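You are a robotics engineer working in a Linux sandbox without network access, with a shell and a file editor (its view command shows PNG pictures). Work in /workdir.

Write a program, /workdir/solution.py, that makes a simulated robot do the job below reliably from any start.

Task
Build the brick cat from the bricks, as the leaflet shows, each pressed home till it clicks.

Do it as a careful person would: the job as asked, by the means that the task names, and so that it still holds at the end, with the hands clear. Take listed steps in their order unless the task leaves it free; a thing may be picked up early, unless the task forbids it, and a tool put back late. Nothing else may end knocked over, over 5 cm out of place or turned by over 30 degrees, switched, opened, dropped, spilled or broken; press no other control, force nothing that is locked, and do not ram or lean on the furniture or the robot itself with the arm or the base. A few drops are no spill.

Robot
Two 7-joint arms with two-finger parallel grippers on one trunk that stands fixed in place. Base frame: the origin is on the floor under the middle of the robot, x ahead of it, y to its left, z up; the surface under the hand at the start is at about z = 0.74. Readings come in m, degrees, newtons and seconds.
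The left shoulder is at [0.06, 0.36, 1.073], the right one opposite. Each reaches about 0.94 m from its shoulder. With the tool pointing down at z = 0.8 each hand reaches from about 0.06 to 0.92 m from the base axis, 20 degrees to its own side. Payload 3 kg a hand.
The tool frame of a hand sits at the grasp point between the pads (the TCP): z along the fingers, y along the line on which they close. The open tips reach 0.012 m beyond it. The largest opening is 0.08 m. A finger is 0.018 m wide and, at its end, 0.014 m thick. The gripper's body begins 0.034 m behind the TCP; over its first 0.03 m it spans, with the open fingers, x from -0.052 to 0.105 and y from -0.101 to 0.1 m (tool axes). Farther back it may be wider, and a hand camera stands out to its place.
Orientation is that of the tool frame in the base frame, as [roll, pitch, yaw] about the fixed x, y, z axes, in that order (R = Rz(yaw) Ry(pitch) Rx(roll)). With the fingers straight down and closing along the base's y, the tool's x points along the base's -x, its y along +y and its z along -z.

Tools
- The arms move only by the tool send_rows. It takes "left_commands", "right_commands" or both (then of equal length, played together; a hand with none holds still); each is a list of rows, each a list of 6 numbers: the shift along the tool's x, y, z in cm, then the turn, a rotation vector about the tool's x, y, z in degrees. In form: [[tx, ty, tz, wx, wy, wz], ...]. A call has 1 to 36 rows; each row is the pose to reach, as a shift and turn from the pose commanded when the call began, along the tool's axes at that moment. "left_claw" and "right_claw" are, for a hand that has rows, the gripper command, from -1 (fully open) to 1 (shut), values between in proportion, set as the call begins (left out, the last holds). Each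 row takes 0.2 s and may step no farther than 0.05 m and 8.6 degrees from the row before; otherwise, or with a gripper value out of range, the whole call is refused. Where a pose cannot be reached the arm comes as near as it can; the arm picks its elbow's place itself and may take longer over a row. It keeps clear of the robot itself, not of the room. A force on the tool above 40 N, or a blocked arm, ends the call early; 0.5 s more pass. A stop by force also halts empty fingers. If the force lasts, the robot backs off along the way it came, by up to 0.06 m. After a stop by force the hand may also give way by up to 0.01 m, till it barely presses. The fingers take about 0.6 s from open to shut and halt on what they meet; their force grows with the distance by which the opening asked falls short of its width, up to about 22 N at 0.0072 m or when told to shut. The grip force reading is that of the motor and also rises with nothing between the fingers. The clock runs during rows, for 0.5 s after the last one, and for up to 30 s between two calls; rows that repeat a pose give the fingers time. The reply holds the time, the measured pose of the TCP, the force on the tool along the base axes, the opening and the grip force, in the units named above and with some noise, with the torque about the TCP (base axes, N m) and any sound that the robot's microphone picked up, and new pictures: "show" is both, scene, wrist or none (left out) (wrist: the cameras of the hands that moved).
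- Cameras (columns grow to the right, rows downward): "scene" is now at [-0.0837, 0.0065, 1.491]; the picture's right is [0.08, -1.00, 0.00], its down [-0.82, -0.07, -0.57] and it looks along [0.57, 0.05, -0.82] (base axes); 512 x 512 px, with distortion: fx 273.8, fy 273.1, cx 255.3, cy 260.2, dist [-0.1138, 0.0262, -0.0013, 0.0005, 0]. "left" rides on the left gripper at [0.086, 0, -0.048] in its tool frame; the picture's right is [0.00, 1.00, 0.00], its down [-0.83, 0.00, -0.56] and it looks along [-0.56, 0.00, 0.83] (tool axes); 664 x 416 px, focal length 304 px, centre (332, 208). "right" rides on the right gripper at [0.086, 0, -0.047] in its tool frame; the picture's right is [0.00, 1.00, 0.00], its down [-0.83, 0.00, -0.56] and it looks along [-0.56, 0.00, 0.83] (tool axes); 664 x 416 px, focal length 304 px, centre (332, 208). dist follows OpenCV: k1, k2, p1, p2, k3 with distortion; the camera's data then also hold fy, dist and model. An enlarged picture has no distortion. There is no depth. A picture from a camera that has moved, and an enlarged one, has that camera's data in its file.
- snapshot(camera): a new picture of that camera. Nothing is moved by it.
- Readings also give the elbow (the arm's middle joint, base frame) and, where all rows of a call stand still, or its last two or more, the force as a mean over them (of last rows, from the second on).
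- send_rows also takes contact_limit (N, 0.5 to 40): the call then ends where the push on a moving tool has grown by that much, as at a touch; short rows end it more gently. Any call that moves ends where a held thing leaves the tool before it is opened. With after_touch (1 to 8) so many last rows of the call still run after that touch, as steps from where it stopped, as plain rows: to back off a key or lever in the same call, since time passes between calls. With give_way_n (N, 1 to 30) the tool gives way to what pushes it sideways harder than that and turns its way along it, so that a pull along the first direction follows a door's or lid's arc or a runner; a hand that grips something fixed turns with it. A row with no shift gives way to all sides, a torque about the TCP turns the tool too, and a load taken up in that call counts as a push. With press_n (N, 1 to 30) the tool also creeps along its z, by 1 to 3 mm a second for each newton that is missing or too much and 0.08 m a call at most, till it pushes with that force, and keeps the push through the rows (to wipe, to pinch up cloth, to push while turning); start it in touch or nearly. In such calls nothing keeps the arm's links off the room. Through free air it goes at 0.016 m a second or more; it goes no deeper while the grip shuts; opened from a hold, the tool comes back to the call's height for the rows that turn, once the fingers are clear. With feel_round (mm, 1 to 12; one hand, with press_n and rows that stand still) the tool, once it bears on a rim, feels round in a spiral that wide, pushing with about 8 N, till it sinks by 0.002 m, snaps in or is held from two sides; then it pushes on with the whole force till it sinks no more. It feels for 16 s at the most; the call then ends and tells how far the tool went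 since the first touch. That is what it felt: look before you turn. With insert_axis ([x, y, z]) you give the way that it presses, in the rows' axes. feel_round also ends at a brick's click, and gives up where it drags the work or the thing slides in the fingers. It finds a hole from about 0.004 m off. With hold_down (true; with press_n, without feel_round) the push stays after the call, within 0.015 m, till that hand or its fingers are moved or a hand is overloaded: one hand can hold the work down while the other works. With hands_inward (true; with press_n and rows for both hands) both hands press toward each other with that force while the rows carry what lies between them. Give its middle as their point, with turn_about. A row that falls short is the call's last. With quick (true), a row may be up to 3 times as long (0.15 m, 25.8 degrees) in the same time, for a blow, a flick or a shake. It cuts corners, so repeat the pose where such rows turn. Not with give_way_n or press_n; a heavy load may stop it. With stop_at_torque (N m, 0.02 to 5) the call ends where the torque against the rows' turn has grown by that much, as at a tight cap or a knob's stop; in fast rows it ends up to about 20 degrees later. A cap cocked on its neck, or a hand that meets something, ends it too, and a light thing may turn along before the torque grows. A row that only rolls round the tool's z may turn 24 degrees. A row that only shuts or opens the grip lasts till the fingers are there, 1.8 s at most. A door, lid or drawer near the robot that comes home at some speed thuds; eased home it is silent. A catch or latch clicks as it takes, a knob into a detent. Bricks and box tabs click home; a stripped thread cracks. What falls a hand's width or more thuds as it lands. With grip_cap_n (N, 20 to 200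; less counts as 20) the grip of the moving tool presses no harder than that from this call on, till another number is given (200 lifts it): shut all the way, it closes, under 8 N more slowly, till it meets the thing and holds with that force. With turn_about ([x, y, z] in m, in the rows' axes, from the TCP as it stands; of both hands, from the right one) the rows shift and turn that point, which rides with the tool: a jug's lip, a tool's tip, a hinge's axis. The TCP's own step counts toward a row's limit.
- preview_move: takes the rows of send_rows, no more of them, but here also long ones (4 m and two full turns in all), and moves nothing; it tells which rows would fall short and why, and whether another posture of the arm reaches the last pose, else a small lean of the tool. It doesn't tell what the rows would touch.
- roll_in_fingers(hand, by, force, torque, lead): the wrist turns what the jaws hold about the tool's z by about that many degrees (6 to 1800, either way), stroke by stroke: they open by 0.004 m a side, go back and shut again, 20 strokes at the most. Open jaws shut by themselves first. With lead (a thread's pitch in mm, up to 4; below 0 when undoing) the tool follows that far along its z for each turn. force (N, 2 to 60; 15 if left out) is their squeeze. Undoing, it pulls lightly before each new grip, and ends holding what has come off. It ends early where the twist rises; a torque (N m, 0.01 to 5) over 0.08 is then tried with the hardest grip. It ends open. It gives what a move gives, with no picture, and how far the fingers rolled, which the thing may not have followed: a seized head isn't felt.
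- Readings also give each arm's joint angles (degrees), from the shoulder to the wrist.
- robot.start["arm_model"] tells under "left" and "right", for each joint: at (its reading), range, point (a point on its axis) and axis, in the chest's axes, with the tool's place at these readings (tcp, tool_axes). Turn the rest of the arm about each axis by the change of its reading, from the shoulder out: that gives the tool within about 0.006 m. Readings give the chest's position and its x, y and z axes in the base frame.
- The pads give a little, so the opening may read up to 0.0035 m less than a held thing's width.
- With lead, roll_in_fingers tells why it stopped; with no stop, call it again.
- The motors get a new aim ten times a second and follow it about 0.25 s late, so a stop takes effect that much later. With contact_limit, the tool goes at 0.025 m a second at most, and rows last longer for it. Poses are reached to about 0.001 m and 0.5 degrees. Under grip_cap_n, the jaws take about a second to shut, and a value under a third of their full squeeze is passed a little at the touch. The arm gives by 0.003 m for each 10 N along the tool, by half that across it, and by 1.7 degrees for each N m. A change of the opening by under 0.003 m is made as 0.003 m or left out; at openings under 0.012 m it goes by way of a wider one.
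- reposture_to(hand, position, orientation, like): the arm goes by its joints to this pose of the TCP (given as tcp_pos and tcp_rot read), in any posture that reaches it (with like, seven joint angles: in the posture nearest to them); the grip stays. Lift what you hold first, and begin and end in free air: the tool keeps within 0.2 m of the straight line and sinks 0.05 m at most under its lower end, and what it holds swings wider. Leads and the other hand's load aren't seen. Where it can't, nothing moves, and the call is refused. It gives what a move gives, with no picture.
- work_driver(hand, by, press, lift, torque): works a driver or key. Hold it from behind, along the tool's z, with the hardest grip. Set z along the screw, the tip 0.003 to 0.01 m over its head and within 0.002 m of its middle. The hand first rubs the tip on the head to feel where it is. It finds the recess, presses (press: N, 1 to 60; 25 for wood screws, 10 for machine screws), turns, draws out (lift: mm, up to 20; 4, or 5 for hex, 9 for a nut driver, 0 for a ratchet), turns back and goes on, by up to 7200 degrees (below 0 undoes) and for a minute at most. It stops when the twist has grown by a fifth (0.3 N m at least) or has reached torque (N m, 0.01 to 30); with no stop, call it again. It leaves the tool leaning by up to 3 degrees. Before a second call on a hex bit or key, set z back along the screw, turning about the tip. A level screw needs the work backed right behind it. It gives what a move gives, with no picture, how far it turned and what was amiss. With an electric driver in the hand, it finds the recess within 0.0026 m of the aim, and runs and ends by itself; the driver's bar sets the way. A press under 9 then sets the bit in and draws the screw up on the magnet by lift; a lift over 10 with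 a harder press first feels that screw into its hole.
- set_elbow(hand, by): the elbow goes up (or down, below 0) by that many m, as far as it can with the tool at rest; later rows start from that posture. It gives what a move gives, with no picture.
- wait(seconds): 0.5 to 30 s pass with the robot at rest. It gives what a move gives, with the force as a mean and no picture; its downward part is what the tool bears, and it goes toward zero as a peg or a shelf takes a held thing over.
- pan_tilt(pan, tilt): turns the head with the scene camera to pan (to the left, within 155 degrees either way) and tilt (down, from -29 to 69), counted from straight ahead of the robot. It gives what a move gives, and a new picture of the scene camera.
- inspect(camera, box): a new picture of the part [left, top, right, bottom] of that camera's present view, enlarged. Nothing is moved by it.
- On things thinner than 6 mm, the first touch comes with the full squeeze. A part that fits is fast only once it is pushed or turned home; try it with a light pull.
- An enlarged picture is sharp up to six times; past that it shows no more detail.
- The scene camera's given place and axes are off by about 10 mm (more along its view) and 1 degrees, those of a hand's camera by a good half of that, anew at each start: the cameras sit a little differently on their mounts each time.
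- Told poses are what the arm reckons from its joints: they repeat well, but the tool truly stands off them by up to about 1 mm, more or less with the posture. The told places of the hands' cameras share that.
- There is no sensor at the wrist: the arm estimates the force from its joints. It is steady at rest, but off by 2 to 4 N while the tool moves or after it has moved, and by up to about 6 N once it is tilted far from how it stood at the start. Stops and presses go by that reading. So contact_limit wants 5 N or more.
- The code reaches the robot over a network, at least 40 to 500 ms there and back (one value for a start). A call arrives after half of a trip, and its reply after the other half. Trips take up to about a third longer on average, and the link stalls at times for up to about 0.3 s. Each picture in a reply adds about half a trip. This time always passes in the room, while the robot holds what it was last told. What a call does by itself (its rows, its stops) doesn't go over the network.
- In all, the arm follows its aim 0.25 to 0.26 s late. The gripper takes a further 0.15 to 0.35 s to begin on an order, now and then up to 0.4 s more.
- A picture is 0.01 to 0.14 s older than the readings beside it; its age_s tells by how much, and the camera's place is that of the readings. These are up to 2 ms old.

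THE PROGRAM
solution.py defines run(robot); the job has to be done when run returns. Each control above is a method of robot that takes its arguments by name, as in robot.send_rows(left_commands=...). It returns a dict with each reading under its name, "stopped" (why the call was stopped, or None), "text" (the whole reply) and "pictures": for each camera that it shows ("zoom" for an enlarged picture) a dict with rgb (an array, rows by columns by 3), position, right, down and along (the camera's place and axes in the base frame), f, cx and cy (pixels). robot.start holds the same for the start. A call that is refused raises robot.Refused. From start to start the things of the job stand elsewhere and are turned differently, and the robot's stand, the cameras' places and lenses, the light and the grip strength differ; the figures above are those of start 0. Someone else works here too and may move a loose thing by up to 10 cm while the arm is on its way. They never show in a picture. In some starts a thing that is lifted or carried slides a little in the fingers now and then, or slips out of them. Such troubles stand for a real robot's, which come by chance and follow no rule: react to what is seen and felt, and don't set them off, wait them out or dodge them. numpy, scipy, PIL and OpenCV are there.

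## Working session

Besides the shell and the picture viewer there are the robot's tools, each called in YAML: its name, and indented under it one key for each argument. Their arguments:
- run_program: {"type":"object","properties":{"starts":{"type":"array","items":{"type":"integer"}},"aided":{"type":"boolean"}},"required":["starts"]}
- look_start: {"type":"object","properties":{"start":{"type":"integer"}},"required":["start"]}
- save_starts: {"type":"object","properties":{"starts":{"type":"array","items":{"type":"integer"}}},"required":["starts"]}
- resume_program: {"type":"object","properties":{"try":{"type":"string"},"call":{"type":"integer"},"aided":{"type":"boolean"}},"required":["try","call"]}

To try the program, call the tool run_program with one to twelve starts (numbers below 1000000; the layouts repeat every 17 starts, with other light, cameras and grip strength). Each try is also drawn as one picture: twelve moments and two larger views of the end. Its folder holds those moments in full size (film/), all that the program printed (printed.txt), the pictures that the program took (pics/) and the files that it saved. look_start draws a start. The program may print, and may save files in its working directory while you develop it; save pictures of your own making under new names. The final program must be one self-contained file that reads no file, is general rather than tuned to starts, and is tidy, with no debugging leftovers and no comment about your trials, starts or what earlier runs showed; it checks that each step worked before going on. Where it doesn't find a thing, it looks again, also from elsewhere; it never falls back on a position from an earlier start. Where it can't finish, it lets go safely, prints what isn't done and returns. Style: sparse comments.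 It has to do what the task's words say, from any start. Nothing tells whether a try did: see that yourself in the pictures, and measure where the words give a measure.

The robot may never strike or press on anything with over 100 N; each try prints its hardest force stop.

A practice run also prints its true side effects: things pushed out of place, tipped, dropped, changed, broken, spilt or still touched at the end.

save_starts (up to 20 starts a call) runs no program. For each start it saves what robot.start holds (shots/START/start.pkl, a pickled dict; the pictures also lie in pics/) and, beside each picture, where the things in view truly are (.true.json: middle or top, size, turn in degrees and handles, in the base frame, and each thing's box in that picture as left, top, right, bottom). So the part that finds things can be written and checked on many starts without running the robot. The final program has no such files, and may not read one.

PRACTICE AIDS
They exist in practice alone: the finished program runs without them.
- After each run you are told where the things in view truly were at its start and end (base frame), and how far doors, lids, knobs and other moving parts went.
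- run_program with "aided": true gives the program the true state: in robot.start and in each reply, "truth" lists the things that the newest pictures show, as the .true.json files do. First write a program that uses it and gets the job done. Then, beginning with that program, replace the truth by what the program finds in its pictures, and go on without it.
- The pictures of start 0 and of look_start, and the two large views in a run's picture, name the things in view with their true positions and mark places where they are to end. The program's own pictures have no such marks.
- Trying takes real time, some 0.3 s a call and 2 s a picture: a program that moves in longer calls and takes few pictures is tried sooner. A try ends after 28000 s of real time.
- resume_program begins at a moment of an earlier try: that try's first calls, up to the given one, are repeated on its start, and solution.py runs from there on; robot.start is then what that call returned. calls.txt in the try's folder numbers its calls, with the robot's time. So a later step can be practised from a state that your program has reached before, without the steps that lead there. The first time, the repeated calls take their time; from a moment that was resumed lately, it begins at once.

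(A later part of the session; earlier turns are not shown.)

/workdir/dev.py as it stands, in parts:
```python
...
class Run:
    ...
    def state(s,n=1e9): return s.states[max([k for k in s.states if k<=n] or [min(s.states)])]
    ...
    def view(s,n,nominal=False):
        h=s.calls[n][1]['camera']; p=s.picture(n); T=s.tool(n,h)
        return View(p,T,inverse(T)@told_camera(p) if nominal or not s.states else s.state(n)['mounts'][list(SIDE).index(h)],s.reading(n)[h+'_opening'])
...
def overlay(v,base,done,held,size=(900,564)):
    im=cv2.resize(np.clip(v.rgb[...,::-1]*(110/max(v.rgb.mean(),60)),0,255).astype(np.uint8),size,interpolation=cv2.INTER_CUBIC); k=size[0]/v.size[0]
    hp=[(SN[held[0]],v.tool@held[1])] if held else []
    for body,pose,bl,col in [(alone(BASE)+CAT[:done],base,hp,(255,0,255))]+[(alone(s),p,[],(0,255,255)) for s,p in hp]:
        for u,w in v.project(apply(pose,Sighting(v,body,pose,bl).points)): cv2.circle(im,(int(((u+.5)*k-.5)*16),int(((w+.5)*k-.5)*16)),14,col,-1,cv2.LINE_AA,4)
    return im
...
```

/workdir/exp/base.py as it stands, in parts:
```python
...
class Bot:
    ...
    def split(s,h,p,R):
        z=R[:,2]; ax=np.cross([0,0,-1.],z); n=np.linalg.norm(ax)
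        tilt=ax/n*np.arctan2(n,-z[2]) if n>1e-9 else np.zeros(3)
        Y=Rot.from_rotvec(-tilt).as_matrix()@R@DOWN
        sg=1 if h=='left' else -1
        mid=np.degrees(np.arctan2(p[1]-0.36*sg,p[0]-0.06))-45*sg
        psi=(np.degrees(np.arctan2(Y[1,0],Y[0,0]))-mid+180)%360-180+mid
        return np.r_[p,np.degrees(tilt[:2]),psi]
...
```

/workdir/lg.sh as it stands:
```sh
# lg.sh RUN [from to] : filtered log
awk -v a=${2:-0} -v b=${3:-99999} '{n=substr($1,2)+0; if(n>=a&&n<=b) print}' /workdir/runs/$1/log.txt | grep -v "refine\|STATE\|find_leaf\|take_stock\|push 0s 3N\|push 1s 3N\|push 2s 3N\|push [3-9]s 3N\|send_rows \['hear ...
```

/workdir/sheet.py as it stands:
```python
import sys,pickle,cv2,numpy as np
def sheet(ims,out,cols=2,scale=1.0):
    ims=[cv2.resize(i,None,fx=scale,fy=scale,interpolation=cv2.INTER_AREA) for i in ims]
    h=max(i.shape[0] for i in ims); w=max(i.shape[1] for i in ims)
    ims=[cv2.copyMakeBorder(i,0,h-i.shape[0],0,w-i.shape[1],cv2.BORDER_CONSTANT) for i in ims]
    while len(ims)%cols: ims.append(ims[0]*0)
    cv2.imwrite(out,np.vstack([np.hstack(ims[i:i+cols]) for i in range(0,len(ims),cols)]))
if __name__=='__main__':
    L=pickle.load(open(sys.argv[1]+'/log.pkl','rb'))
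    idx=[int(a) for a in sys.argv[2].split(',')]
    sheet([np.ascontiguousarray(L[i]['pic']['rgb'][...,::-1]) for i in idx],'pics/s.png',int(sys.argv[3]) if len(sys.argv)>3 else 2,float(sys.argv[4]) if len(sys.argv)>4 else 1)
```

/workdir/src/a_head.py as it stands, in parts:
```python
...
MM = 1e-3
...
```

run_program:
  starts: [204,207,208,209,210,211,213,214,215,217,218,219]

```text
start 204: the program ran to its end; ended at 817 s after 412 calls; force stops 0; side effects: none; picture: runs/023_start204/film.png
truly, at the start (base frame, m): green base plate middle [0.742, 0.012, 0.745], turned -93.0 degrees; white two-by-two brick middle [0.607, -0.114, 0.752], turned 96.0 degrees; white two-by-two brick middle [0.581, 0.075, 0.752], turned 66.0 degrees; orange two-by-six brick middle [0.787, -0.196, 0.752], turned 70.0 degrees; orange two-by-four brick middle [0.711, -0.271, 0.752], turned 79.0 degrees; white two-by-two brick middle [0.789, 0.192, 0.752], turned 101.0 degrees; red two-by-two building plate middle [0.735, 0.241, 0.745], turned 86.0 degrees; brown one-by-two brick middle [0.688, -0.137, 0.752], turned 78.0 degrees; orange two-by-three brick middle [0.835, 0.289, 0.752], turned 80.0 degrees; white one-by-two brick middle [0.597, 0.302, 0.752], turned 121.0 degrees; orange two-by-four brick middle [0.714, 0.325, 0.752], turned -99.0 degrees; pink one-by-two building tile middle [0.636, -0.257, 0.743], turned -81.0 degrees; brown one-by-two sloped brick middle [0.677, 0.161, 0.752], turned 83.0 degrees; brown one-by-two sloped brick middle [0.633, 0.119, 0.752], turned 112.0 degrees
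truly, at the end (base frame, m): green base plate middle [0.692, 0.012, 0.745], turned -92.0 degrees; white two-by-two brick middle [0.693, 0.044, 0.758], turned 88.0 degrees; white two-by-two brick middle [0.691, -0.02, 0.758], turned 88.0 degrees; orange two-by-six brick middle [0.692, 0.012, 0.777], turned 88.0 degrees; orange two-by-four brick middle [0.692, 0.028, 0.797], turned 88.0 degrees; white two-by-two brick middle [0.691, -0.02, 0.797], turned 88.0 degrees; red two-by-two building plate middle [0.691, -0.02, 0.809], turned 88.0 degrees; brown one-by-two brick middle [0.693, 0.052, 0.816], turned -2.0 degrees; orange two-by-three brick middle [0.691, -0.028, 0.822], turned 88.0 degrees; white one-by-two brick middle [0.693, 0.052, 0.835], turned 178.0 degrees; orange two-by-four brick middle [0.691, -0.02, 0.841], turned 178.0 degrees; pink one-by-two building tile middle [0.69, -0.044, 0.833], turned -2.0 degrees; brown one-by-two sloped brick middle [0.667, -0.019, 0.861], turned -92.0 degrees; brown one-by-two sloped brick middle [0.715, -0.02, 0.861], turned -92.0 degrees
Step 3: the orange 2x6 brick has moved.
Step 3: the orange 2x6 brick is no longer where it was.
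The cat is built.

start 207: the program ran to its end; ended at 2752 s after 811 calls; force stops 0; side effects: none; picture: runs/023_start207/film.png
truly, at the start (base frame, m): green base plate middle [0.67, -0.034, 0.745], turned -108.0 degrees; white two-by-two brick middle [0.758, -0.031, 0.752], turned 128.0 degrees; white two-by-two brick middle [0.749, 0.151, 0.752], turned 85.0 degrees; orange two-by-six brick middle [0.777, -0.234, 0.752], turned 97.0 degrees; orange two-by-four brick middle [0.702, -0.224, 0.752], turned 86.0 degrees; white two-by-two brick middle [0.745, 0.237, 0.752], turned 73.0 degrees; red two-by-two building plate middle [0.78, 0.3, 0.745], turned 75.0 degrees; brown one-by-two brick middle [0.677, -0.141, 0.752], turned 103.0 degrees; orange two-by-three brick middle [0.889, 0.239, 0.752], turned 123.0 degrees; white one-by-two brick middle [0.591, 0.23, 0.752], turned 67.0 degrees; orange two-by-four brick middle [0.714, 0.311, 0.752], turned -99.0 degrees; pink one-by-two building tile middle [0.761, -0.105, 0.743], turned -81.0 degrees; brown one-by-two sloped brick middle [0.605, 0.148, 0.752], turned 82.0 degrees; brown one-by-two sloped brick middle [0.648, 0.184, 0.752], turned 103.0 degrees
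truly, at the end (base frame, m): green base plate middle [0.659, -0.034, 0.745], turned -106.0 degrees; white two-by-two brick middle [0.65, -0.064, 0.758], turned 164.0 degrees; white two-by-two brick middle [0.668, -0.003, 0.758], turned 74.0 degrees; orange two-by-six brick middle [0.659, -0.034, 0.777], turned 74.0 degrees; orange two-by-four brick middle [0.663, -0.018, 0.797], turned 74.0 degrees; white two-by-two brick middle [0.65, -0.064, 0.797], turned 74.0 degrees; red two-by-two building plate middle [0.65, -0.064, 0.809], turned 74.0 degrees; brown one-by-two brick middle [0.67, 0.005, 0.816], turned 164.0 degrees; orange two-by-three brick middle [0.672, 0.065, 0.752], turned 109.0 degrees; white one-by-two brick middle [0.591, 0.23, 0.752], turned 67.0 degrees; orange two-by-four brick middle [0.714, 0.311, 0.752], turned -99.0 degrees; pink one-by-two building tile middle [0.76, -0.12, 0.743], turned -111.0 degrees; brown one-by-two sloped brick middle [0.605, 0.148, 0.752], turned 82.0 degrees; brown one-by-two sloped brick middle [0.648, 0.184, 0.752], turned 103.0 degrees
Step 8: the left hand was held up on its way.
Step 8: the orange 2x3 brick is not to be seen.
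Step 8: the orange 2x3 brick is not to be seen.
Step 8: the orange 2x3 brick is not to be seen.
Step 8: the orange 2x3 brick is not to be seen.
Step 8: the orange 2x3 brick is not to be seen.
Step 8: the orange 2x3 brick is not to be seen.
Step 8: the orange 2x3 brick is not to be seen.
Not done: still to be put on are orange 2x3 brick, white 1x2 brick, orange 2x4 brick, pink tile, brown sloped brick, brown sloped brick.

start 208: the program ran to its end; ended at 829 s after 390 calls; force stops 0; side effects: none; picture: runs/023_start208/film.png
truly, at the start (base frame, m): green base plate middle [0.715, -0.029, 0.745], turned -99.0 degrees; white two-by-two brick middle [0.806, -0.03, 0.752], turned 119.0 degrees; white two-by-two brick middle [0.708, 0.201, 0.752], turned 68.0 degrees; orange two-by-six brick middle [0.789, -0.197, 0.752], turned 98.0 degrees; orange two-by-four brick middle [0.713, -0.226, 0.752], turned 84.0 degrees; white two-by-two brick middle [0.815, 0.161, 0.752], turned 85.0 degrees; red two-by-two building plate middle [0.705, 0.273, 0.745], turned 92.0 degrees; brown one-by-two brick middle [0.565, -0.086, 0.752], turned 104.0 degrees; orange two-by-three brick middle [0.845, 0.26, 0.752], turned 91.0 degrees; white one-by-two brick middle [0.656, 0.326, 0.752], turned 62.0 degrees; orange two-by-four brick middle [0.579, 0.246, 0.752], turned -92.0 degrees; pink one-by-two building tile middle [0.639, -0.141, 0.743], turned -65.0 degrees; brown one-by-two sloped brick middle [0.728, 0.086, 0.752], turned 92.0 degrees; brown one-by-two sloped brick middle [0.758, 0.174, 0.752], turned 95.0 degrees
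truly, at the end (base frame, m): green base plate middle [0.689, -0.016, 0.745], turned -99.0 degrees; white two-by-two brick middle [0.694, 0.016, 0.758], turned 171.0 degrees; white two-by-two brick middle [0.684, -0.047, 0.797], turned 81.0 degrees; orange two-by-six brick middle [0.689, -0.016, 0.777], turned 81.0 degrees; orange two-by-four brick middle [0.691, 0.0, 0.797], turned 81.0 degrees; white two-by-two brick middle [0.684, -0.047, 0.758], turned 81.0 degrees; red two-by-two building plate middle [0.684, -0.047, 0.809], turned 81.0 degrees; brown one-by-two brick middle [0.695, 0.024, 0.816], turned 171.0 degrees; orange two-by-three brick middle [0.682, -0.055, 0.822], turned 81.0 degrees; white one-by-two brick middle [0.695, 0.024, 0.835], turned -9.0 degrees; orange two-by-four brick middle [0.684, -0.047, 0.841], turned -9.0 degrees; pink one-by-two building tile middle [0.68, -0.071, 0.833], turned -9.0 degrees; brown one-by-two sloped brick middle [0.66, -0.043, 0.86], turned -99.0 degrees; brown one-by-two sloped brick middle [0.707, -0.051, 0.861], turned -99.0 degrees
The cat is built.

start 209: the program ran to its end; ended at 776 s after 361 calls; force stops 0; side effects: none; picture: runs/023_start209/film.png
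truly, at the start (base frame, m): green base plate middle [0.701, -0.032, 0.745], turned -108.0 degrees; white two-by-two brick middle [0.735, -0.147, 0.752], turned 106.0 degrees; white two-by-two brick middle [0.601, 0.071, 0.752], turned 63.0 degrees; orange two-by-six brick middle [0.788, -0.158, 0.752], turned 90.0 degrees; orange two-by-four brick middle [0.591, -0.242, 0.752], turned 111.0 degrees; white two-by-two brick middle [0.731, 0.162, 0.752], turned 80.0 degrees; red two-by-two building plate middle [0.796, 0.282, 0.745], turned 72.0 degrees; brown one-by-two brick middle [0.589, -0.084, 0.752], turned 84.0 degrees; orange two-by-three brick middle [0.85, 0.249, 0.752], turned 85.0 degrees; white one-by-two brick middle [0.563, 0.221, 0.752], turned 97.0 degrees; orange two-by-four brick middle [0.727, 0.289, 0.752], turned -92.0 degrees; pink one-by-two building tile middle [0.578, -0.173, 0.743], turned -85.0 degrees; brown one-by-two sloped brick middle [0.652, 0.125, 0.752], turned 84.0 degrees; brown one-by-two sloped brick middle [0.791, 0.187, 0.752], turned 75.0 degrees
truly, at the end (base frame, m): green base plate middle [0.682, -0.034, 0.745], turned -110.0 degrees; white two-by-two brick middle [0.672, -0.064, 0.758], turned 70.0 degrees; white two-by-two brick middle [0.693, -0.004, 0.758], turned 71.0 degrees; orange two-by-six brick middle [0.682, -0.034, 0.777], turned 71.0 degrees; orange two-by-four brick middle [0.688, -0.019, 0.797], turned 71.0 degrees; white two-by-two brick middle [0.672, -0.064, 0.797], turned 71.0 degrees; red two-by-two building plate middle [0.672, -0.064, 0.809], turned 160.0 degrees; brown one-by-two brick middle [0.696, 0.004, 0.816], turned 161.0 degrees; orange two-by-three brick middle [0.669, -0.072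, 0.822], turned 70.0 degrees; white one-by-two brick middle [0.696, 0.004, 0.835], turned 161.0 degrees; orange two-by-four brick middle [0.672, -0.064, 0.841], turned -20.0 degrees; pink one-by-two building tile middle [0.664, -0.087, 0.833], turned -19.0 degrees; brown one-by-two sloped brick middle [0.695, -0.072, 0.86], turned -109.0 degrees; brown one-by-two sloped brick middle [0.65, -0.056, 0.861], turned -110.0 degrees
The cat is built.

start 210: the program ran to its end; ended at 804 s after 368 calls; force stops 0; side effects: none; picture: runs/023_start210/film.png
truly, at the start (base frame, m): green base plate middle [0.692, 0.005, 0.745], turned -124.0 degrees; white two-by-two brick middle [0.731, -0.119, 0.752], turned 76.0 degrees; white two-by-two brick middle [0.715, 0.129, 0.752], turned 58.0 degrees; orange two-by-six brick middle [0.815, -0.128, 0.752], turned 78.0 degrees; orange two-by-four brick middle [0.731, -0.247, 0.752], turned 78.0 degrees; white two-by-two brick middle [0.763, 0.205, 0.752], turned 69.0 degrees; red two-by-two building plate middle [0.783, 0.308, 0.745], turned 108.0 degrees; brown one-by-two brick middle [0.642, -0.116, 0.752], turned 80.0 degrees; orange two-by-three brick middle [0.833, 0.156, 0.752], turned 84.0 degrees; white one-by-two brick middle [0.623, 0.258, 0.752], turned 92.0 degrees; orange two-by-four brick middle [0.713, 0.325, 0.752], turned -122.0 degrees; pink one-by-two building tile middle [0.621, -0.211, 0.743], turned -77.0 degrees; brown one-by-two sloped brick middle [0.775, 0.123, 0.752], turned 93.0 degrees; brown one-by-two sloped brick middle [0.55, 0.169, 0.752], turned 105.0 degrees
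truly, at the end (base frame, m): green base plate middle [0.675, 0.004, 0.745], turned -125.0 degrees; white two-by-two brick middle [0.693, 0.031, 0.758], turned 55.0 degrees; white two-by-two brick middle [0.657, -0.022, 0.758], turned 55.0 degrees; orange two-by-six brick middle [0.675, 0.004, 0.777], turned 55.0 degrees; orange two-by-four brick middle [0.684, 0.017, 0.797], turned 55.0 degrees; white two-by-two brick middle [0.657, -0.022, 0.797], turned 55.0 degrees; brown one-by-two brick middle [0.698, 0.037, 0.816], turned 145.0 degrees; orange two-by-three brick middle [0.652, -0.028, 0.822], turned 55.0 degrees; white one-by-two brick middle [0.698, 0.037, 0.835], turned 145.0 degrees; orange two-by-four brick middle [0.656, -0.022, 0.841], turned -35.0 degrees; pink one-by-two building tile middle [0.643, -0.042, 0.833], turned -35.0 degrees; brown one-by-two sloped brick middle [0.676, -0.035, 0.861], turned -125.0 degrees; brown one-by-two sloped brick middle [0.637, -0.008, 0.861], turned -125.0 degrees
The cat is built.

start 211: the program ran to its end; ended at 762 s after 375 calls; force stops 0; side effects: none; picture: runs/023_start211/film.png
truly, at the start (base frame, m): green base plate middle [0.745, -0.017, 0.745], turned -109.0 degrees; white two-by-two brick middle [0.603, -0.145, 0.752], turned 122.0 degrees; white two-by-two brick middle [0.602, 0.203, 0.752], turned 121.0 degrees; orange two-by-six brick middle [0.785, -0.153, 0.752], turned 66.0 degrees; orange two-by-four brick middle [0.76, -0.263, 0.752], turned 106.0 degrees; white two-by-two brick middle [0.72, 0.177, 0.752], turned 73.0 degrees; red two-by-two building plate middle [0.774, 0.291, 0.745], turned 99.0 degrees; brown one-by-two brick middle [0.605,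 -0.088, 0.752], turned 106.0 degrees; orange two-by-three brick middle [0.899, 0.291, 0.752], turned 112.0 degrees; white one-by-two brick middle [0.795, 0.199, 0.752], turned 129.0 degrees; orange two-by-four brick middle [0.709, 0.271, 0.752], turned -94.0 degrees; pink one-by-two building tile middle [0.553, -0.207, 0.743], turned -99.0 degrees; brown one-by-two sloped brick middle [0.562, 0.121, 0.752], turned 108.0 degrees; brown one-by-two sloped brick middle [0.635, 0.146, 0.752], turned 96.0 degrees
truly, at the end (base frame, m): green base plate middle [0.697, -0.001, 0.745], turned -107.0 degrees; white two-by-two brick middle [0.688, -0.031, 0.758], turned 163.0 degrees; white two-by-two brick middle [0.688, -0.031, 0.796], turned 163.0 degrees; orange two-by-six brick middle [0.698, -0.001, 0.777], turned 73.0 degrees; orange two-by-four brick middle [0.702, 0.014, 0.797], turned 73.0 degrees; white two-by-two brick middle [0.707, 0.03, 0.758], turned 73.0 degrees; red two-by-two building plate middle [0.688, -0.031, 0.809], turned 73.0 degrees; brown one-by-two brick middle [0.709, 0.037, 0.816], turned 163.0 degrees; orange two-by-three brick middle [0.686, -0.039, 0.822], turned 73.0 degrees; white one-by-two brick middle [0.709, 0.037, 0.835], turned 163.0 degrees; orange two-by-four brick middle [0.688, -0.031, 0.841], turned -17.0 degrees; pink one-by-two building tile middle [0.681, -0.054, 0.833], turned -17.0 degrees; brown one-by-two sloped brick middle [0.665, -0.024, 0.86], turned -107.0 degrees; brown one-by-two sloped brick middle [0.711, -0.038, 0.861], turned -107.0 degrees
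The cat is built.

start 213: the program ran to its end; ended at 1220 s after 511 calls; force stops 0; side effects: none; picture: runs/023_start213/film.png
truly, at the start (base frame, m): green base plate middle [0.703, -0.018, 0.745], turned -75.0 degrees; white two-by-two brick middle [0.619, -0.062, 0.752], turned 103.0 degrees; white two-by-two brick middle [0.791, 0.09, 0.752], turned 116.0 degrees; orange two-by-six brick middle [0.841, -0.159, 0.752], turned 85.0 degrees; orange two-by-four brick middle [0.744, -0.253, 0.752], turned 84.0 degrees; white two-by-two brick middle [0.811, 0.153, 0.752], turned 65.0 degrees; red two-by-two building plate middle [0.703, 0.243, 0.745], turned 86.0 degrees; brown one-by-two brick middle [0.67, -0.133, 0.752], turned 61.0 degrees; orange two-by-three brick middle [0.862, 0.293, 0.752], turned 99.0 degrees; white one-by-two brick middle [0.586, 0.175, 0.752], turned 109.0 degrees; orange two-by-four brick middle [0.723, 0.315, 0.752], turned -83.0 degrees; pink one-by-two building tile middle [0.634, -0.225, 0.743], turned -99.0 degrees; brown one-by-two sloped brick middle [0.76, 0.206, 0.752], turned 85.0 degrees; brown one-by-two sloped brick middle [0.614, 0.099, 0.752], turned 73.0 degrees
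truly, at the end (base frame, m): green base plate middle [0.693, -0.073, 0.745], turned -77.0 degrees; white two-by-two brick middle [0.7, -0.104, 0.758], turned 103.0 degrees; white two-by-two brick middle [0.686, -0.042, 0.758], turned 103.0 degrees; orange two-by-six brick middle [0.693, -0.073, 0.777], turned 103.0 degrees; orange two-by-four brick middle [0.689, -0.058, 0.796], turned 103.0 degrees; white two-by-two brick middle [0.7, -0.104, 0.796], turned 103.0 degrees; red two-by-two building plate middle [0.7, -0.104, 0.809], turned 103.0 degrees; brown one-by-two brick middle [0.684, -0.034, 0.816], turned 13.0 degrees; orange two-by-three brick middle [0.702, -0.112, 0.822], turned 103.0 degrees; white one-by-two brick middle [0.684, -0.034, 0.835], turned -167.0 degrees; orange two-by-four brick middle [0.7, -0.104, 0.841], turned -167.0 degrees; pink one-by-two building tile middle [0.705, -0.128, 0.833], turned 13.0 degrees; brown one-by-two sloped brick middle [0.676, -0.11, 0.86], turned -77.0 degrees; brown one-by-two sloped brick middle [0.723, -0.099, 0.861], turned -77.0 degrees
Step 1: the right hand was held up on its way.
The cat is built.

start 214: the program ran to its end; ended at 969 s after 443 calls; force stops 0; side effects: none; picture: runs/023_start214/film.png
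truly, at the start (base frame, m): green base plate middle [0.689, -0.039, 0.745], turned -97.0 degrees; white two-by-two brick middle [0.721, -0.164, 0.752], turned 94.0 degrees; white two-by-two brick middle [0.819, 0.104, 0.752], turned 128.0 degrees; orange two-by-six brick middle [0.801, -0.132, 0.752], turned 65.0 degrees; orange two-by-four brick middle [0.614, -0.206, 0.752], turned 91.0 degrees; white two-by-two brick middle [0.841, 0.232, 0.752], turned 71.0 degrees; red two-by-two building plate middle [0.77, 0.334, 0.745], turned 60.0 degrees; brown one-by-two brick middle [0.773, -0.044, 0.752], turned 52.0 degrees; orange two-by-three brick middle [0.872, 0.319, 0.752], turned 83.0 degrees; white one-by-two brick middle [0.756, 0.24, 0.752], turned 89.0 degrees; orange two-by-four brick middle [0.703, 0.317, 0.752], turned -86.0 degrees; pink one-by-two building tile middle [0.673, -0.261, 0.743], turned -117.0 degrees; brown one-by-two sloped brick middle [0.724, 0.097, 0.752], turned 80.0 degrees; brown one-by-two sloped brick middle [0.583, 0.169, 0.752], turned 105.0 degrees
truly, at the end (base frame, m): green base plate middle [0.675, -0.038, 0.745], turned -95.0 degrees; white two-by-two brick middle [0.672, -0.07, 0.758], turned 85.0 degrees; white two-by-two brick middle [0.678, -0.006, 0.758], turned 85.0 degrees; orange two-by-six brick middle [0.675, -0.038, 0.777], turned 85.0 degrees; orange two-by-four brick middle [0.676, -0.022, 0.797], turned 85.0 degrees; white two-by-two brick middle [0.672, -0.07, 0.797], turned 85.0 degrees; red two-by-two building plate middle [0.672, -0.07, 0.809], turned 85.0 degrees; brown one-by-two brick middle [0.678, 0.002, 0.816], turned -5.0 degrees; orange two-by-three brick middle [0.671, -0.078, 0.822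], turned 85.0 degrees; white one-by-two brick middle [0.678, 0.002, 0.835], turned 175.0 degrees; orange two-by-four brick middle [0.672, -0.07, 0.841], turned -5.0 degrees; pink one-by-two building tile middle [0.67, -0.094, 0.833], turned 175.0 degrees; brown one-by-two sloped brick middle [0.695, -0.072, 0.861], turned -95.0 degrees; brown one-by-two sloped brick middle [0.648, -0.068, 0.861], turned -95.0 degrees
Step 1: the brown sloped brick has moved.
Step 6: the red 2x2 plate is no longer where it was.
Step 6: the red 2x2 plate is no longer where it was.
Step 6: the red 2x2 plate is no longer where it was.
The cat is built.

start 215: the program ran to its end; ended at 812 s after 399 calls; force stops 0; side effects: none; picture: runs/023_start215/film.png
truly, at the start (base frame, m): green base plate middle [0.686, -0.005, 0.745], turned -78.0 degrees; white two-by-two brick middle [0.708, -0.185, 0.752], turned 60.0 degrees; white two-by-two brick middle [0.817, 0.092, 0.752], turned 87.0 degrees; orange two-by-six brick middle [0.819, -0.087, 0.752], turned 105.0 degrees; orange two-by-four brick middle [0.773, -0.271, 0.752], turned 82.0 degrees; white two-by-two brick middle [0.818, 0.168, 0.752], turned 84.0 degrees; red two-by-two building plate middle [0.742, 0.184, 0.745], turned 103.0 degrees; brown one-by-two brick middle [0.638, -0.157, 0.752], turned 83.0 degrees; orange two-by-three brick middle [0.762, 0.358, 0.752], turned 86.0 degrees; white one-by-two brick middle [0.584, 0.309, 0.752], turned 67.0 degrees; orange two-by-four brick middle [0.717, 0.274, 0.752], turned -79.0 degrees; pink one-by-two building tile middle [0.64, -0.223, 0.743], turned -82.0 degrees; brown one-by-two sloped brick middle [0.752, 0.111, 0.752], turned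 82.0 degrees; brown one-by-two sloped brick middle [0.659, 0.269, 0.752], turned 125.0 degrees
truly, at the end (base frame, m): green base plate middle [0.668, -0.002, 0.745], turned -77.0 degrees; white two-by-two brick middle [0.661, 0.029, 0.758], turned 103.0 degrees; white two-by-two brick middle [0.675, -0.033, 0.758], turned 103.0 degrees; orange two-by-six brick middle [0.668, -0.002, 0.777], turned 103.0 degrees; orange two-by-four brick middle [0.664, 0.014, 0.797], turned 103.0 degrees; white two-by-two brick middle [0.675, -0.033, 0.797], turned 103.0 degrees; red two-by-two building plate middle [0.675, -0.033, 0.809], turned 103.0 degrees; brown one-by-two brick middle [0.658, 0.037, 0.816], turned 13.0 degrees; orange two-by-three brick middle [0.677, -0.041, 0.822], turned 103.0 degrees; white one-by-two brick middle [0.658, 0.037, 0.835], turned 13.0 degrees; orange two-by-four brick middle [0.675, -0.033, 0.841], turned -167.0 degrees; pink one-by-two building tile middle [0.68, -0.056, 0.833], turned -167.0 degrees; brown one-by-two sloped brick middle [0.698, -0.028, 0.861], turned -77.0 degrees; brown one-by-two sloped brick middle [0.651, -0.038, 0.86], turned -77.0 degrees
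The cat is built.

start 217: the program ran to its end; ended at 868 s after 348 calls; force stops 0; side effects: none; picture: runs/023_start217/film.png
truly, at the start (base frame, m): green base plate middle [0.704, 0.038, 0.745], turned -89.0 degrees; white two-by-two brick middle [0.699, -0.097, 0.752], turned 81.0 degrees; white two-by-two brick middle [0.624, 0.096, 0.752], turned 117.0 degrees; orange two-by-six brick middle [0.775, -0.172, 0.752], turned 95.0 degrees; orange two-by-four brick middle [0.728, -0.272, 0.752], turned 92.0 degrees; white two-by-two brick middle [0.715, 0.184, 0.752], turned 61.0 degrees; red two-by-two building plate middle [0.781, 0.254, 0.745], turned 101.0 degrees; brown one-by-two brick middle [0.724, -0.16, 0.752], turned 94.0 degrees; orange two-by-three brick middle [0.878, 0.29, 0.752], turned 53.0 degrees; white one-by-two brick middle [0.643, 0.321, 0.752], turned 76.0 degrees; orange two-by-four brick middle [0.73, 0.276, 0.752], turned -89.0 degrees; pink one-by-two building tile middle [0.582, -0.113, 0.743], turned -68.0 degrees; brown one-by-two sloped brick middle [0.771, 0.188, 0.752], turned 126.0 degrees; brown one-by-two sloped brick middle [0.613, 0.232, 0.752], turned 64.0 degrees; leaflet middle [0.933, -0.072, 0.873], turned -85.0 degrees
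truly, at the end (base frame, m): green base plate middle [0.692, 0.041, 0.745], turned -90.0 degrees; white two-by-two brick middle [0.692, 0.073, 0.758], turned 90.0 degrees; white two-by-two brick middle [0.692, 0.009, 0.758], turned 90.0 degrees; orange two-by-six brick middle [0.692, 0.041, 0.777], turned 90.0 degrees; orange two-by-four brick middle [0.728, -0.272, 0.752], turned 92.0 degrees; white two-by-two brick middle [0.692, 0.009, 0.797], turned 90.0 degrees; red two-by-two building plate middle [0.692, 0.009, 0.809], turned 90.0 degrees; brown one-by-two brick middle [0.724, -0.16, 0.752], turned 94.0 degrees; orange two-by-three brick middle [0.78, 0.361, 0.752], turned 82.0 degrees; white one-by-two brick middle [0.643, 0.321, 0.752], turned 76.0 degrees; orange two-by-four brick middle [0.692, 0.057, 0.796], turned -90.0 degrees; pink one-by-two building tile middle [0.582, -0.113, 0.743], turned -68.0 degrees; brown one-by-two sloped brick middle [0.581, 0.141, 0.752], turned 125.0 degrees; brown one-by-two sloped brick middle [0.613, 0.232, 0.752], turned 64.0 degrees
Step 7: the brown 1x2 brick is no longer where it was.
Step 7: the brown 1x2 brick is no longer where it was.
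Step 7: the brown 1x2 brick is no longer where it was.
Step 7: the brown 1x2 brick is no longer where it was.
Step 7: the brown 1x2 brick is no longer where it was.
Step 7: the brown 1x2 brick is no longer where it was.
Step 7: the brown 1x2 brick is no longer where it was.
Step 7: the brown 1x2 brick is no longer where it was.
Not done: still to be put on are brown 1x2 brick, orange 2x3 brick, white 1x2 brick, orange 2x4 brick, pink tile, brown sloped brick, brown sloped brick.

start 218: the program ran to its end; ended at 1335 s after 561 calls; force stops 0; side effects: none; picture: runs/023_start218/film.png
truly, at the start (base frame, m): green base plate middle [0.735, -0.032, 0.745], turned -88.0 degrees; white two-by-two brick middle [0.709, -0.184, 0.752], turned 128.0 degrees; white two-by-two brick middle [0.823, 0.168, 0.752], turned 58.0 degrees; orange two-by-six brick middle [0.841, -0.144, 0.752], turned 92.0 degrees; orange two-by-four brick middle [0.782, -0.146, 0.752], turned 97.0 degrees; white two-by-two brick middle [0.709, 0.13, 0.752], turned 95.0 degrees; red two-by-two building plate middle [0.807, 0.249, 0.745], turned 71.0 degrees; brown one-by-two brick middle [0.623, -0.144, 0.752], turned 69.0 degrees; orange two-by-three brick middle [0.87, 0.272, 0.752], turned 79.0 degrees; white one-by-two brick middle [0.77, 0.186, 0.752], turned 104.0 degrees; orange two-by-four brick middle [0.706, 0.269, 0.752], turned -104.0 degrees; pink one-by-two building tile middle [0.661, -0.146, 0.743], turned -95.0 degrees; brown one-by-two sloped brick middle [0.58, 0.086, 0.752], turned 66.0 degrees; brown one-by-two sloped brick middle [0.657, 0.178, 0.752], turned 118.0 degrees
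truly, at the end (base frame, m): green base plate middle [0.689, -0.005, 0.745], turned -92.0 degrees; white two-by-two brick middle [0.69, 0.027, 0.758], turned 88.0 degrees; white two-by-two brick middle [0.687, -0.037, 0.796], turned 88.0 degrees; orange two-by-six brick middle [0.689, -0.005, 0.777], turned 88.0 degrees; orange two-by-four brick middle [0.689, 0.011, 0.797], turned 88.0 degrees; white two-by-two brick middle [0.687, -0.037, 0.758], turned 88.0 degrees; red two-by-two building plate middle [0.687, -0.037, 0.809], turned 88.0 degrees; brown one-by-two brick middle [0.69, 0.035, 0.816], turned -2.0 degrees; orange two-by-three brick middle [0.687, -0.045, 0.822], turned 88.0 degrees; white one-by-two brick middle [0.691, 0.035, 0.835], turned 178.0 degrees; orange two-by-four brick middle [0.688, -0.037, 0.841], turned 178.0 degrees; pink one-by-two building tile middle [0.687, -0.061, 0.833], turned 178.0 degrees; brown one-by-two sloped brick middle [0.664, -0.036, 0.861], turned -92.0 degrees; brown one-by-two sloped brick middle [0.711, -0.038, 0.861], turned -92.0 degrees
The cat is built.

start 219: the program ran to its end; ended at 950 s after 452 calls; force stops 0; side effects: none; picture: runs/023_start219/film.png
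truly, at the start (base frame, m): green base plate middle [0.711, 0.039, 0.745], turned -97.0 degrees; white two-by-two brick middle [0.78, -0.1, 0.752], turned 57.0 degrees; white two-by-two brick middle [0.783, 0.06, 0.752], turned 88.0 degrees; orange two-by-six brick middle [0.787, -0.194, 0.752], turned 102.0 degrees; orange two-by-four brick middle [0.613, -0.242, 0.752], turned 74.0 degrees; white two-by-two brick middle [0.793, 0.142, 0.752], turned 87.0 degrees; red two-by-two building plate middle [0.816, 0.311, 0.745], turned 87.0 degrees; brown one-by-two brick middle [0.572, -0.163, 0.752], turned 95.0 degrees; orange two-by-three brick middle [0.895, 0.305, 0.752], turned 61.0 degrees; white one-by-two brick middle [0.628, 0.294, 0.752], turned 76.0 degrees; orange two-by-four brick middle [0.708, 0.274, 0.752], turned -81.0 degrees; pink one-by-two building tile middle [0.735, -0.239, 0.743], turned -87.0 degrees; brown one-by-two sloped brick middle [0.62, 0.068, 0.752], turned 95.0 degrees; brown one-by-two sloped brick middle [0.565, 0.208, 0.752], turned 101.0 degrees; leaflet middle [1.006, -0.039, 0.873], turned -106.0 degrees
truly, at the end (base frame, m): green base plate middle [0.679, 0.028, 0.745], turned -98.0 degrees; white two-by-two brick middle [0.674, -0.004, 0.797], turned 82.0 degrees; white two-by-two brick middle [0.674, -0.004, 0.758], turned 82.0 degrees; orange two-by-six brick middle [0.679, 0.028, 0.777], turned 82.0 degrees; orange two-by-four brick middle [0.674, -0.004, 0.841], turned -8.0 degrees; white two-by-two brick middle [0.683, 0.059, 0.758], turned 82.0 degrees; red two-by-two building plate middle [0.674, -0.004, 0.809], turned 82.0 degrees; brown one-by-two brick middle [0.684, 0.067, 0.816], turned 172.0 degrees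; orange two-by-three brick middle [0.673, -0.012, 0.822], turned 82.0 degrees; white one-by-two brick middle [0.684, 0.067, 0.835], turned -8.0 degrees; orange two-by-four brick middle [0.681, 0.044, 0.797], turned -98.0 degrees; pink one-by-two building tile middle [0.671, -0.028, 0.833], turned -8.0 degrees; brown one-by-two sloped brick middle [0.698, -0.007, 0.861], turned -98.0 degrees; brown one-by-two sloped brick middle [0.651, 0.0, 0.861], turned -98.0 degrees
The cat is built.
```

```bash
cd /workdir
python ps.py '023_*' | grep "==\|~\|!!\|DROP\|FIRM\|rock\|CAUGHT\|NOTON\|P \|free\|t(" | cut -c1-210 | sed 's/  */ /g; s/brown slope./ear/; s/ on0\.[0-9]*//; s/023_start//'
```

```text
== 204Traceback (most recent call last):
  File "/workdir/ps.py", line 12, in <module>
    v=nums(l[l.index('[',3):]); line+=f' d({v[0]-h[0]:.1f},{v[2]-h[2]:.1f}) '+f't({v[3]:.1f},{v[4]:.1f})'*(np.hypot(v[3],v[4])>1)
                                                                              ~~~~~~~~~~~~~~~~~~~~~~~~~~~^^~~~~~~~~~~~~~~~~~~~~~~
TypeError: can't multiply sequence by non-int of type 'numpy.bool'
```

```bash
cd /workdir; sed -i 's/\*(np.hypot(v\[3\],v\[4\])>1)/*bool(np.hypot(v[3],v[4])>1)/' ps.py
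python ps.py '023_*' > /tmp/ps.txt; grep -c " on0\| on1" /tmp/ps.txt; grep -c "~1" /tmp/ps.txt; grep -c "~2" /tmp/ps.txt; grep "==\|~2\|!!\|DROP\|FIRM\|rock\|CAUGHT\|NOTON\|P \|free\|t(" /tmp/ps.txt | cut -c1-230 | sed 's/  */ /g; s/brown slope./ear/; s/ on0\.[0-9]*//; s/023_start//'; grep -o " on[01]\.[0-9]*" /tmp/ps.txt | sort | head -5 | tr '\n' ' '
```

```text
143
96
25
== 204
[66] l white 2x2 d(-0.7,0.3) |(1.4,-0.2) 3:4.2 3:4.3~1 6:4.3 14:4.0 3:4.2 3:4.2~2 6:4.1 14:4.1 3:3.9 free d(-0.5,0.1) |(0.7,0.5) 3:4.0 3:4.0~1 6:3.9 14:3.9 3:3.8 3:3.8~2 6:3.8 14:3.8 3:3.9 free d(-0.6,0.1) |(0.5,-0.8) 3:3.3 
[115] r white 2x2 d(-0.5,-0.6) |(1.2,0.2) 3:3.4 6:3.0 14:-0.1C !! the orange 2x6 brick has moved
[142] l ear !! the orange 2x6 brick is no longer where it was
== 207
[104] l white 2x2 d(-0.0,-0.1) |(0.5,-0.2) 3:4.0 3:4.2~1 6:4.2 14:4.2 3:4.0 3:4.0~2 6:4.0 14:4.0 3:4.0 free d(0.1,-0.3) |(0.8,1.0) 3:4.1 3:4.1~1 6:4.1 14:4.1 3:4.3 3:4.3~2 6:4.3 14:4.3 3:4.1 free d(0.2,-0.3) |(1.3,1.4) 3:4.2
[211] l white 2x2 d(0.0,-0.4) |(-1.0,1.7) 3:4.0 3:4.1~1 6:4.1 14:4.0 3:4.2 3:4.2~2 6:4.1 14:4.1 3:4.3 free d(-0.0,-0.4) |(0.3,1.2) 3:3.1 6:2.9 14:0.2C
[291] l orange 2x3 <DROP> !! the left hand was held up on its way !! the orange 2x3 brick is not to be seen !! the orange 2x3 brick is not to be seen !! the orange 2x3 brick is not to be seen !! the orange 2x3 brick is not to be
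== 208
[296] l orange 2x4 d(0.5,-0.2) |(1.8,0.0) 3:4.3 3:4.4~1 6:4.3 14:4.2 3:4.2 3:4.1~2 6:4.2 14:4.0 3:4.2 free d(0.6,-0.2) |(0.6,0.7) 3:3.9 3:3.2~1 6:3.2 14:0.2 17:0.2C
== 209
[205] l orange 2x3 d(-0.2,0.0) |(-0.6,-0.2) 3:3.3 6:3.0 14:0.2 17:0.1 rockC
[249] l orange 2x4 d(-0.2,-0.2) |(0.1,-0.2) 3:3.6 3:3.4~1 6:3.2 14:0.3 17:0.3 rockC
[311] l ear d(-0.9,0.3) |(-1.5,1.0) 3:4.3 3:4.2~1 6:3.9 3:3.9 3:4.0~2 6:3.8 3:3.9 free d(-0.9,0.3) |(0.2,0.2) 3:2.8 6:2.0 9:-0.2 11:-0.2 rockC
== 210
[76] l white 2x2 d(-0.4,-0.1) |(0.2,-0.5) 3:4.4 3:4.3~1 6:4.3 14:4.2 3:4.2 3:4.2~2 6:4.2 14:4.2 3:4.2 free d(-0.4,-0.1) |(-0.1,0.5) 3:3.4 6:3.0 14:-0.1C
[348] l ear d(-0.3,0.4) |(0.5,-0.7) 3:4.3 3:4.1~1 6:4.0 3:4.0 3:2.6~2 6:2.2 9:-0.1C
== 211
[221] r brown 1x2 d(0.2,-0.7) |(0.9,-0.2) 3:3.8 3:4.2~1 6:4.2 3:4.2 3:3.9~2 6:3.9 3:3.9 free d(0.3,-0.8) |(0.5,-0.6) 3:3.4 6:0.7C
== 213
[60] r orange 2x6 <DROP> !! the right hand was held up on its way
[174] r white 2x2 d(-0.2,-0.2) |(-1.1,0.3) 3:4.2 3:3.9~1 6:4.1 14:4.0 3:4.2 3:4.1~2 6:4.2 14:4.2 3:4.2 free d(-0.2,-0.2) |(-0.4,0.6) 3:4.5 3:4.5~1 6:4.4 14:4.4 3:4.6 3:4.4~2 6:4.2 14:4.2 3:4.3 free d(-0.2,-0.2) |(-0.1,1.5) 3
[294] r white 2x2 d(0.3,-0.4) |(0.8,0.2) 3:4.1 3:4.0~1 6:4.0 14:4.0 3:4.1 3:4.1~2 6:4.1 14:4.0 3:4.1 free d(0.4,-0.4) |(0.5,0.5) 3:3.5 3:3.2~1 6:2.9 14:0.1C
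[396] l white 1x2 d(0.0,-0.3) |(-0.3,-0.5) 3:4.0 3:3.8~1 6:3.8 3:3.9 3:3.8~2 6:3.8 3:3.8 free d(0.2,-0.4) |(1.2,-0.8) 3:4.3 3:3.0~1 6:1.1 9:0.1C
== 214
[78] l ear !! the brown sloped brick has moved
[132] l white 2x2 d(-0.2,-0.2) |(0.8,1.2) 3:4.1 3:4.1~1 6:4.1 14:4.1 3:4.1 3:4.1~2 6:4.1 14:4.0 3:4.1 free d(-0.0,-0.3) |(1.6,-0.3) 3:4.0 3:3.2~1 6:3.0 14:0.1C
[212] l white 2x2 d(-0.0,-0.2) |(-0.2,-0.2) 3:2.9 6:2.7 14:0.2C !! the red 2x2 plate is no longer where it was !! the red 2x2 plate is no longer where it was !! the red 2x2 plate is no longer where it was
[375] r pink tile d(-0.7,0.5) |(-1.6,-0.3) 3:4.0 3:4.1~1 6:4.0 3:4.0 3:4.1~2 6:4.0 3:4.1 free d(-0.2,0.1) |(-0.3,-0.3) 3:5.5 3:2.6~1 6:-0.3C
== 215
[155] r orange 2x4 d(-0.1,0.1) |(-1.4,-0.3) 3:3.9 3:4.0~1 6:4.0 25:3.9 3:4.1 3:4.1~2 6:4.1 25:4.0 3:4.2 free d(-0.1,0.1) |(-1.3,-0.4) 3:4.1 3:4.1~1 6:3.8 25:3.8 3:4.0 3:4.0~2 6:3.9 25:3.8 3:4.2 free d(-0.2,0.1) |(0.0,0.2) 3:3
[295] l white 1x2 d(0.1,-0.1) |(0.8,1.2) 3:4.4 3:4.3~1 6:4.3 3:4.3 3:3.0~2 6:0.3C
== 217
[92] l white 2x2 d(0.3,3.9) |(-0.6,-1.5) 3:4.7 3:4.7~1 6:4.7 14:4.5 3:4.5 3:4.5~2 6:4.5 14:4.5 3:4.3 free d(0.2,4.0) |(-0.6,-0.0) 3:3.5 3:3.3~1 6:3.1 14:0.2C
[217] l red 2x2 d(-0.2,0.0) |(0.5,-0.1) 3:3.1 6:2.8 14:0.0C !! the brown 1x2 brick is no longer where it was !! the brown 1x2 brick is no longer where it was !! the brown 1x2 brick is no longer where it was !! the bro
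== 218
[120] l white 2x2 d(-0.1,-0.3) |(0.7,1.3) 3:4.4 3:4.3~1 6:4.3 14:4.2 3:4.4 3:4.4~2 6:4.3 14:4.3 3:4.2 free d(0.1,-0.5) |(0.4,-0.8) 3:4.4 3:4.3~1 6:4.3 14:4.3 3:4.3 3:4.3~2 6:4.3 14:4.3 3:4.4 free d(0.1,-0.5) |(-0.5,-1.5) 3:4
[207] r orange 2x6 d(-0.0,1.1) |(1.0,-1.0) 3:3.9 3:3.9~1 6:3.9 25:3.9 3:3.9 3:3.8~2 6:3.8 25:3.8 3:3.9 free d(-0.0,1.0) |(1.5,-0.9) 3:3.4 3:3.4~1 6:3.4 25:3.3 3:3.5 3:3.6~2 6:3.4 25:3.4 3:3.4 free d(-0.0,0.9) |(0.8,-1.2) 3:3.
[312] l red 2x2 d(-0.6,0.2) |(-0.4,0.7) 3:3.9 3:3.7~1 6:3.6 14:3.6 3:3.8 3:4.0~2 6:4.0 14:4.0 3:4.0 free d(-0.5,0.1) |(0.3,1.3) 3:3.8 3:4.0~1 6:3.9 14:3.9 3:3.5 3:3.7~2 6:3.7 14:3.6 3:3.9 free d(-0.5,0.1) |(-1.0,1.2) 3:4.1
[416] l white 1x2 d(-0.7,0.5) |(-0.3,-0.1) 3:3.8 3:3.7~1 6:3.7 3:3.7 3:3.7~2 6:3.7 3:3.7 free d(-0.4,0.3) |(0.0,-1.0) 3:3.5 3:3.6~1 6:3.4 3:3.4 3:3.5~2 6:3.4 3:3.5 free d(-0.4,0.2) |(0.5,-0.5) 3:3.6 3:1.6~1 6:-0.6C
[483] r pink tile d(-2.1,1.6) |(0.9,0.7) 3:3.7 3:3.6~1 6:3.6 3:3.6~2 6:-0.3C
[522] r ear d(-0.9,1.1) |(0.5,0.4) 3:3.6 3:3.6~1 6:3.4 3:3.5~2 6:-0.7
== 219
[146] l white 2x2 d(-0.0,-0.0) |(-0.7,2.0) 3:4.3 3:4.2~1 6:4.2 14:4.2 3:4.2 3:4.2~2 6:4.2 14:4.2 3:4.0 free d(0.1,-0.1) |(0.3,-0.1) 3:3.5 3:3.0~1 6:2.9 14:-0.1C
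[182] r orange 2x6 d(-0.0,-0.4) |(-1.4,-0.1) 3:5.7 3:4.6~1 6:4.3 25:4.1 3:4.4 3:4.3~2 6:4.3 25:4.2 3:4.2 free d(0.0,-0.4) |(0.6,-1.6) 3:4.8 3:3.7~1 6:3.6 25:0.4C
[374] r pink tile d(-1.1,0.1) |(0.3,-0.2) 3:7.2 3:3.6~1 6:3.6 3:3.6 3:2.6~2 6:2.0 9:-0.5C
 on0.68  on0.70  on0.71  on0.72  on0.73 
```

```bash
cd /workdir; cat > t10.py <<'E'
import glob,re,sys,numpy as np
nums=lambda s:[float(x) for x in re.findall(r'-?\d+\.?\d*(?:e-?\d+)?',s)]
R=[]
for f in sorted(glob.glob(f'runs/{sys.argv[1]}/log.txt')):
    done=0; cur=None
    for l in open(f):
        w=l.split()
        if len(w)<3: continue
        if 'STATE' in l: done=int(w[-1])
        elif w[1]=='hover':
            v=nums(l[l.index('[',3):]); cur=dict(run=f[14:17],n=w[0],step=done,h=np.array(v[:2]),rot=v[3:6],z=[],feel=0,res=None,zs=[]); R.append(cur)
        elif cur and w[1]=='push' and cur['res'] is None:
            v=nums(l[l.index('[',3):]); cur['zs'].append(v[2])
            if len(cur['zs'])==1: cur['t']=np.array(v[:2])
            if 'click' in l or v[2]<2: cur['res']=cur['feel'] if cur['zs'][0]-min(cur['zs'][:3])>0.55 and cur['zs'][0]>3.7 or cur['feel']==2 else 0
        elif cur and w[1]=='feel' and cur['res'] is None: cur['feel']+=1
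        elif cur and w[1]=='comes_along': cur['res']=3
R=[r for r in R if r['res'] is not None]
for lo,hi in ((0,.5),(.5,.8),(.8,1.1),(1.1,1.5),(1.5,3)):
    for nm,S in (('2x2 on plate',(0,1)),('big',(2,3)),('4stud',(4,5,7,9)),('2stud',(6,8,10,11,12))):
        q=[r['res'] for r in R if lo<=np.hypot(*r['t'])<hi and r['step'] in S]; print(f'{lo}-{hi} {nm}',np.bincount(q,minlength=4) if q else '-',end=' | ')
    print()
print('miss with small offset:',[(r['run'],r['n'],r['step'],r['t'].tolist(),r['rot'][2]) for r in R if r['res']==3 and np.hypot(*r['t'])<.9])
E
python t10.py '023_*'; sh lg.sh 023_start213 174 215 | grep "sight\|watch_base\|hover\|push" | cut -c1-110 | head -32
```

```text
0-0.5 2x2 on plate [9 0 0 0] | 0-0.5 big [7 5 0 0] | 0-0.5 4stud [16  1  0  1] | 0-0.5 2stud [15  5  1  1] | 
0.5-0.8 2x2 on plate [3 2 0 3] | 0.5-0.8 big [3 0 0 0] | 0.5-0.8 4stud [8 2 0 1] | 0.5-0.8 2stud [5 3 0 1] | 
0.8-1.1 2x2 on plate [3 0 0 1] | 0.8-1.1 big [3 0 0 0] | 0.8-1.1 4stud [7 0 0 1] | 0.8-1.1 2stud [2 3 0 0] | 
1.1-1.5 2x2 on plate [2 2 0 6] | 1.1-1.5 big [0 3 0 3] | 1.1-1.5 4stud [2 6 0 2] | 1.1-1.5 2stud [4 5 2 3] | 
1.5-3 2x2 on plate [0 3 0 4] | 1.5-3 big [1 2 0 3] | 1.5-3 4stud [1 1 0 1] | 1.5-3 2stud [2 4 0 1] | 
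miss with small offset: [('204', '[86]', 0, [0.7, 0.47], 0.17), ('207', '[110]', 1, [0.58, -0.16], 0.39), ('213', '[180]', 0, [-0.72, 0.25], -0.07), ('213', '[194]', 0, [-0.16, 0.67], -0.08), ('213', '[301]', 4, [0.77, -0.09], -0.02), ('213', '[402]', 8, [-0.33, -0.44], -0.17), ('218', '[318]', 5, [-0.09, 0.0], 0.2), ('218', '[422]', 8, [0.27, -0.05], -0.16)]
[177] watch_base 0s (706.9,-76.1,740.2|-74.4) [-0. -0.]
[177] sight 3s home (715.2,-106.7,767.6|-164.4) slack 89 heading 16
[180] hover 3s [-1.12 0.35 5.94] [-0. 0.1 -0.07] F [0.9 2.2 -0.2]
[183] push 3s 6N [-0.72 0.25 4.14] F [-3.7 0.5 7.9] 
[184] push 3s 14N [-0.62 0.35 4.04] F [-4. -0.4 14.9] 
[186] push 14s 3N [-2.92 0.35 4.14] F [-0.6 1.6 4.7] 
[187] push 5s 6N [-1.92 0.85 4.24] F [-0.5 1. 6.7] 
[188] push 4s 14N [-1.82 0.85 4.24] F [-0.5 1.2 15. ] 
[191] watch_base 0s (703.7,-74.6,740.4|-74.9) [0.01 -0.01]
[193] watch_base 0s (703.7,-74.6,740.4|-74.9) [0.01 -0.01]
[193] sight 3s home (712.1,-105.3,767.5|-164.9) slack 91 heading 15
[194] hover 2s [-0.36 0.57 6.91] [-0.19 0. -0.08] F [0.5 -0.8 1. ]
[197] push 4s 6N [-0.56 1.07 4.41] F [-0.8 -1.2 5.6] 
[198] push 5s 14N [-0.46 1.17 4.41] F [-2. -0.9 15.8] 
[200] push 12s 3N [-2.36 0.67 4.41] F [-0.9 -0.2 3.2] 
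[201] push 4s 6N [-1.46 0.77 4.21] F [-1.9 -0.5 5.6] 
[202] push 3s 14N [-1.46 0.77 4.21] F [-3.1 -0.3 16.1] 
[205] watch_base 0s (703.2,-75.1,740.4|-75.4) [0. -0.01]
[207] watch_base 0s (703.1,-75.1,740.4|-75.4) [0. -0.01]
[207] sight 3s home (711.1,-105.8,767.5|-165.5) slack 92 heading 15
[208] hover 2s [-0.13 1.52 6.33] [-0.19 0. -0.15] F [-1. 1.6 1.3]
[210] push 10s 3N [0.07 1.92 3.43] F [-0.9 -0.8 4.7] 
[211] push 4s 6N [0.07 2.02 3.13] F [-1.8 -0.1 7.2] 
[212] push 3s 14N [-0.13 2.32 0.23] F [-0.9 0.4 14.1] click
```

```bash
cd /workdir; grep "fit_mount" runs/023_start213/log.txt runs/023_start218/log.txt | cut -c1-150; grep "watch_held" runs/023_start213/log.txt | head -4;  python - <<'E'
from dev import *
ims=[]
for name,ns in (('023_start213',(176,177)),('023_start218',(314,315))):
  r=Run(name)
  for n in ns:
    v=r.view(n); st=r.state(ns[1]); h=[x for x in st['held'] if x][0]; print(name,n,h[1][:3,3]/MM)
    ims.append(overlay(v,st['base'],st['done'],h,(900,564)))
cv2.imwrite('/tmp/a.png',np.vstack([np.hstack(ims[i:i+2]) for i in (0,2)]))
E
```

```text
runs/023_start213/log.txt:[16] fit_mount 0s [ -3.29  34.14 -23.34   0.62  -0.34   0.46] (736.9,-80.3,782.1|-74.7) 36.34
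runs/023_start213/log.txt:[24] fit_mount 0s [-3.81 -3.99  0.03  0.63 -0.22 -0.07] (741.4,-95.5,740.6|-74.2) 1.96
runs/023_start213/log.txt:[33] fit_mount 0s [-2.77 -0.13 -0.01  0.55 -0.21  0.28] (741.3,-95.4,740.1|-74.5) 0.68
runs/023_start218/log.txt:[16] fit_mount 0s [ 1.31 -3.1  -5.12 -0.   -0.57 -0.03] (734.7,-32.4,741.0|-87.8) 0.64
runs/023_start218/log.txt:[25] fit_mount 0s [ 1.99 -0.62 -5.43  0.22 -0.62  0.41] (736.2,-33.1,742.1|-87.8) 2.28
[177] watch_held 3s [-0.21 -0.26 20.88] [-0.09 -0.44] yaw -0.00
[193] watch_held 3s [-0.27 -0.24 20.87] [0.19 0.05] yaw -0.01
[207] watch_held 3s [-0.26 -0.24 20.85] [0.19 0.04] yaw -0.01
[227] watch_held 3s [-0.09  0.14 20.24] [-0.15  0.17] yaw 0.00
023_start213 176 [-0.21 -0.26 20.88]
023_start213 177 [-0.21 -0.26 20.88]
023_start218 314 [-0.66  0.4  13.34]
023_start218 315 [-0.66  0.4  13.34]
```

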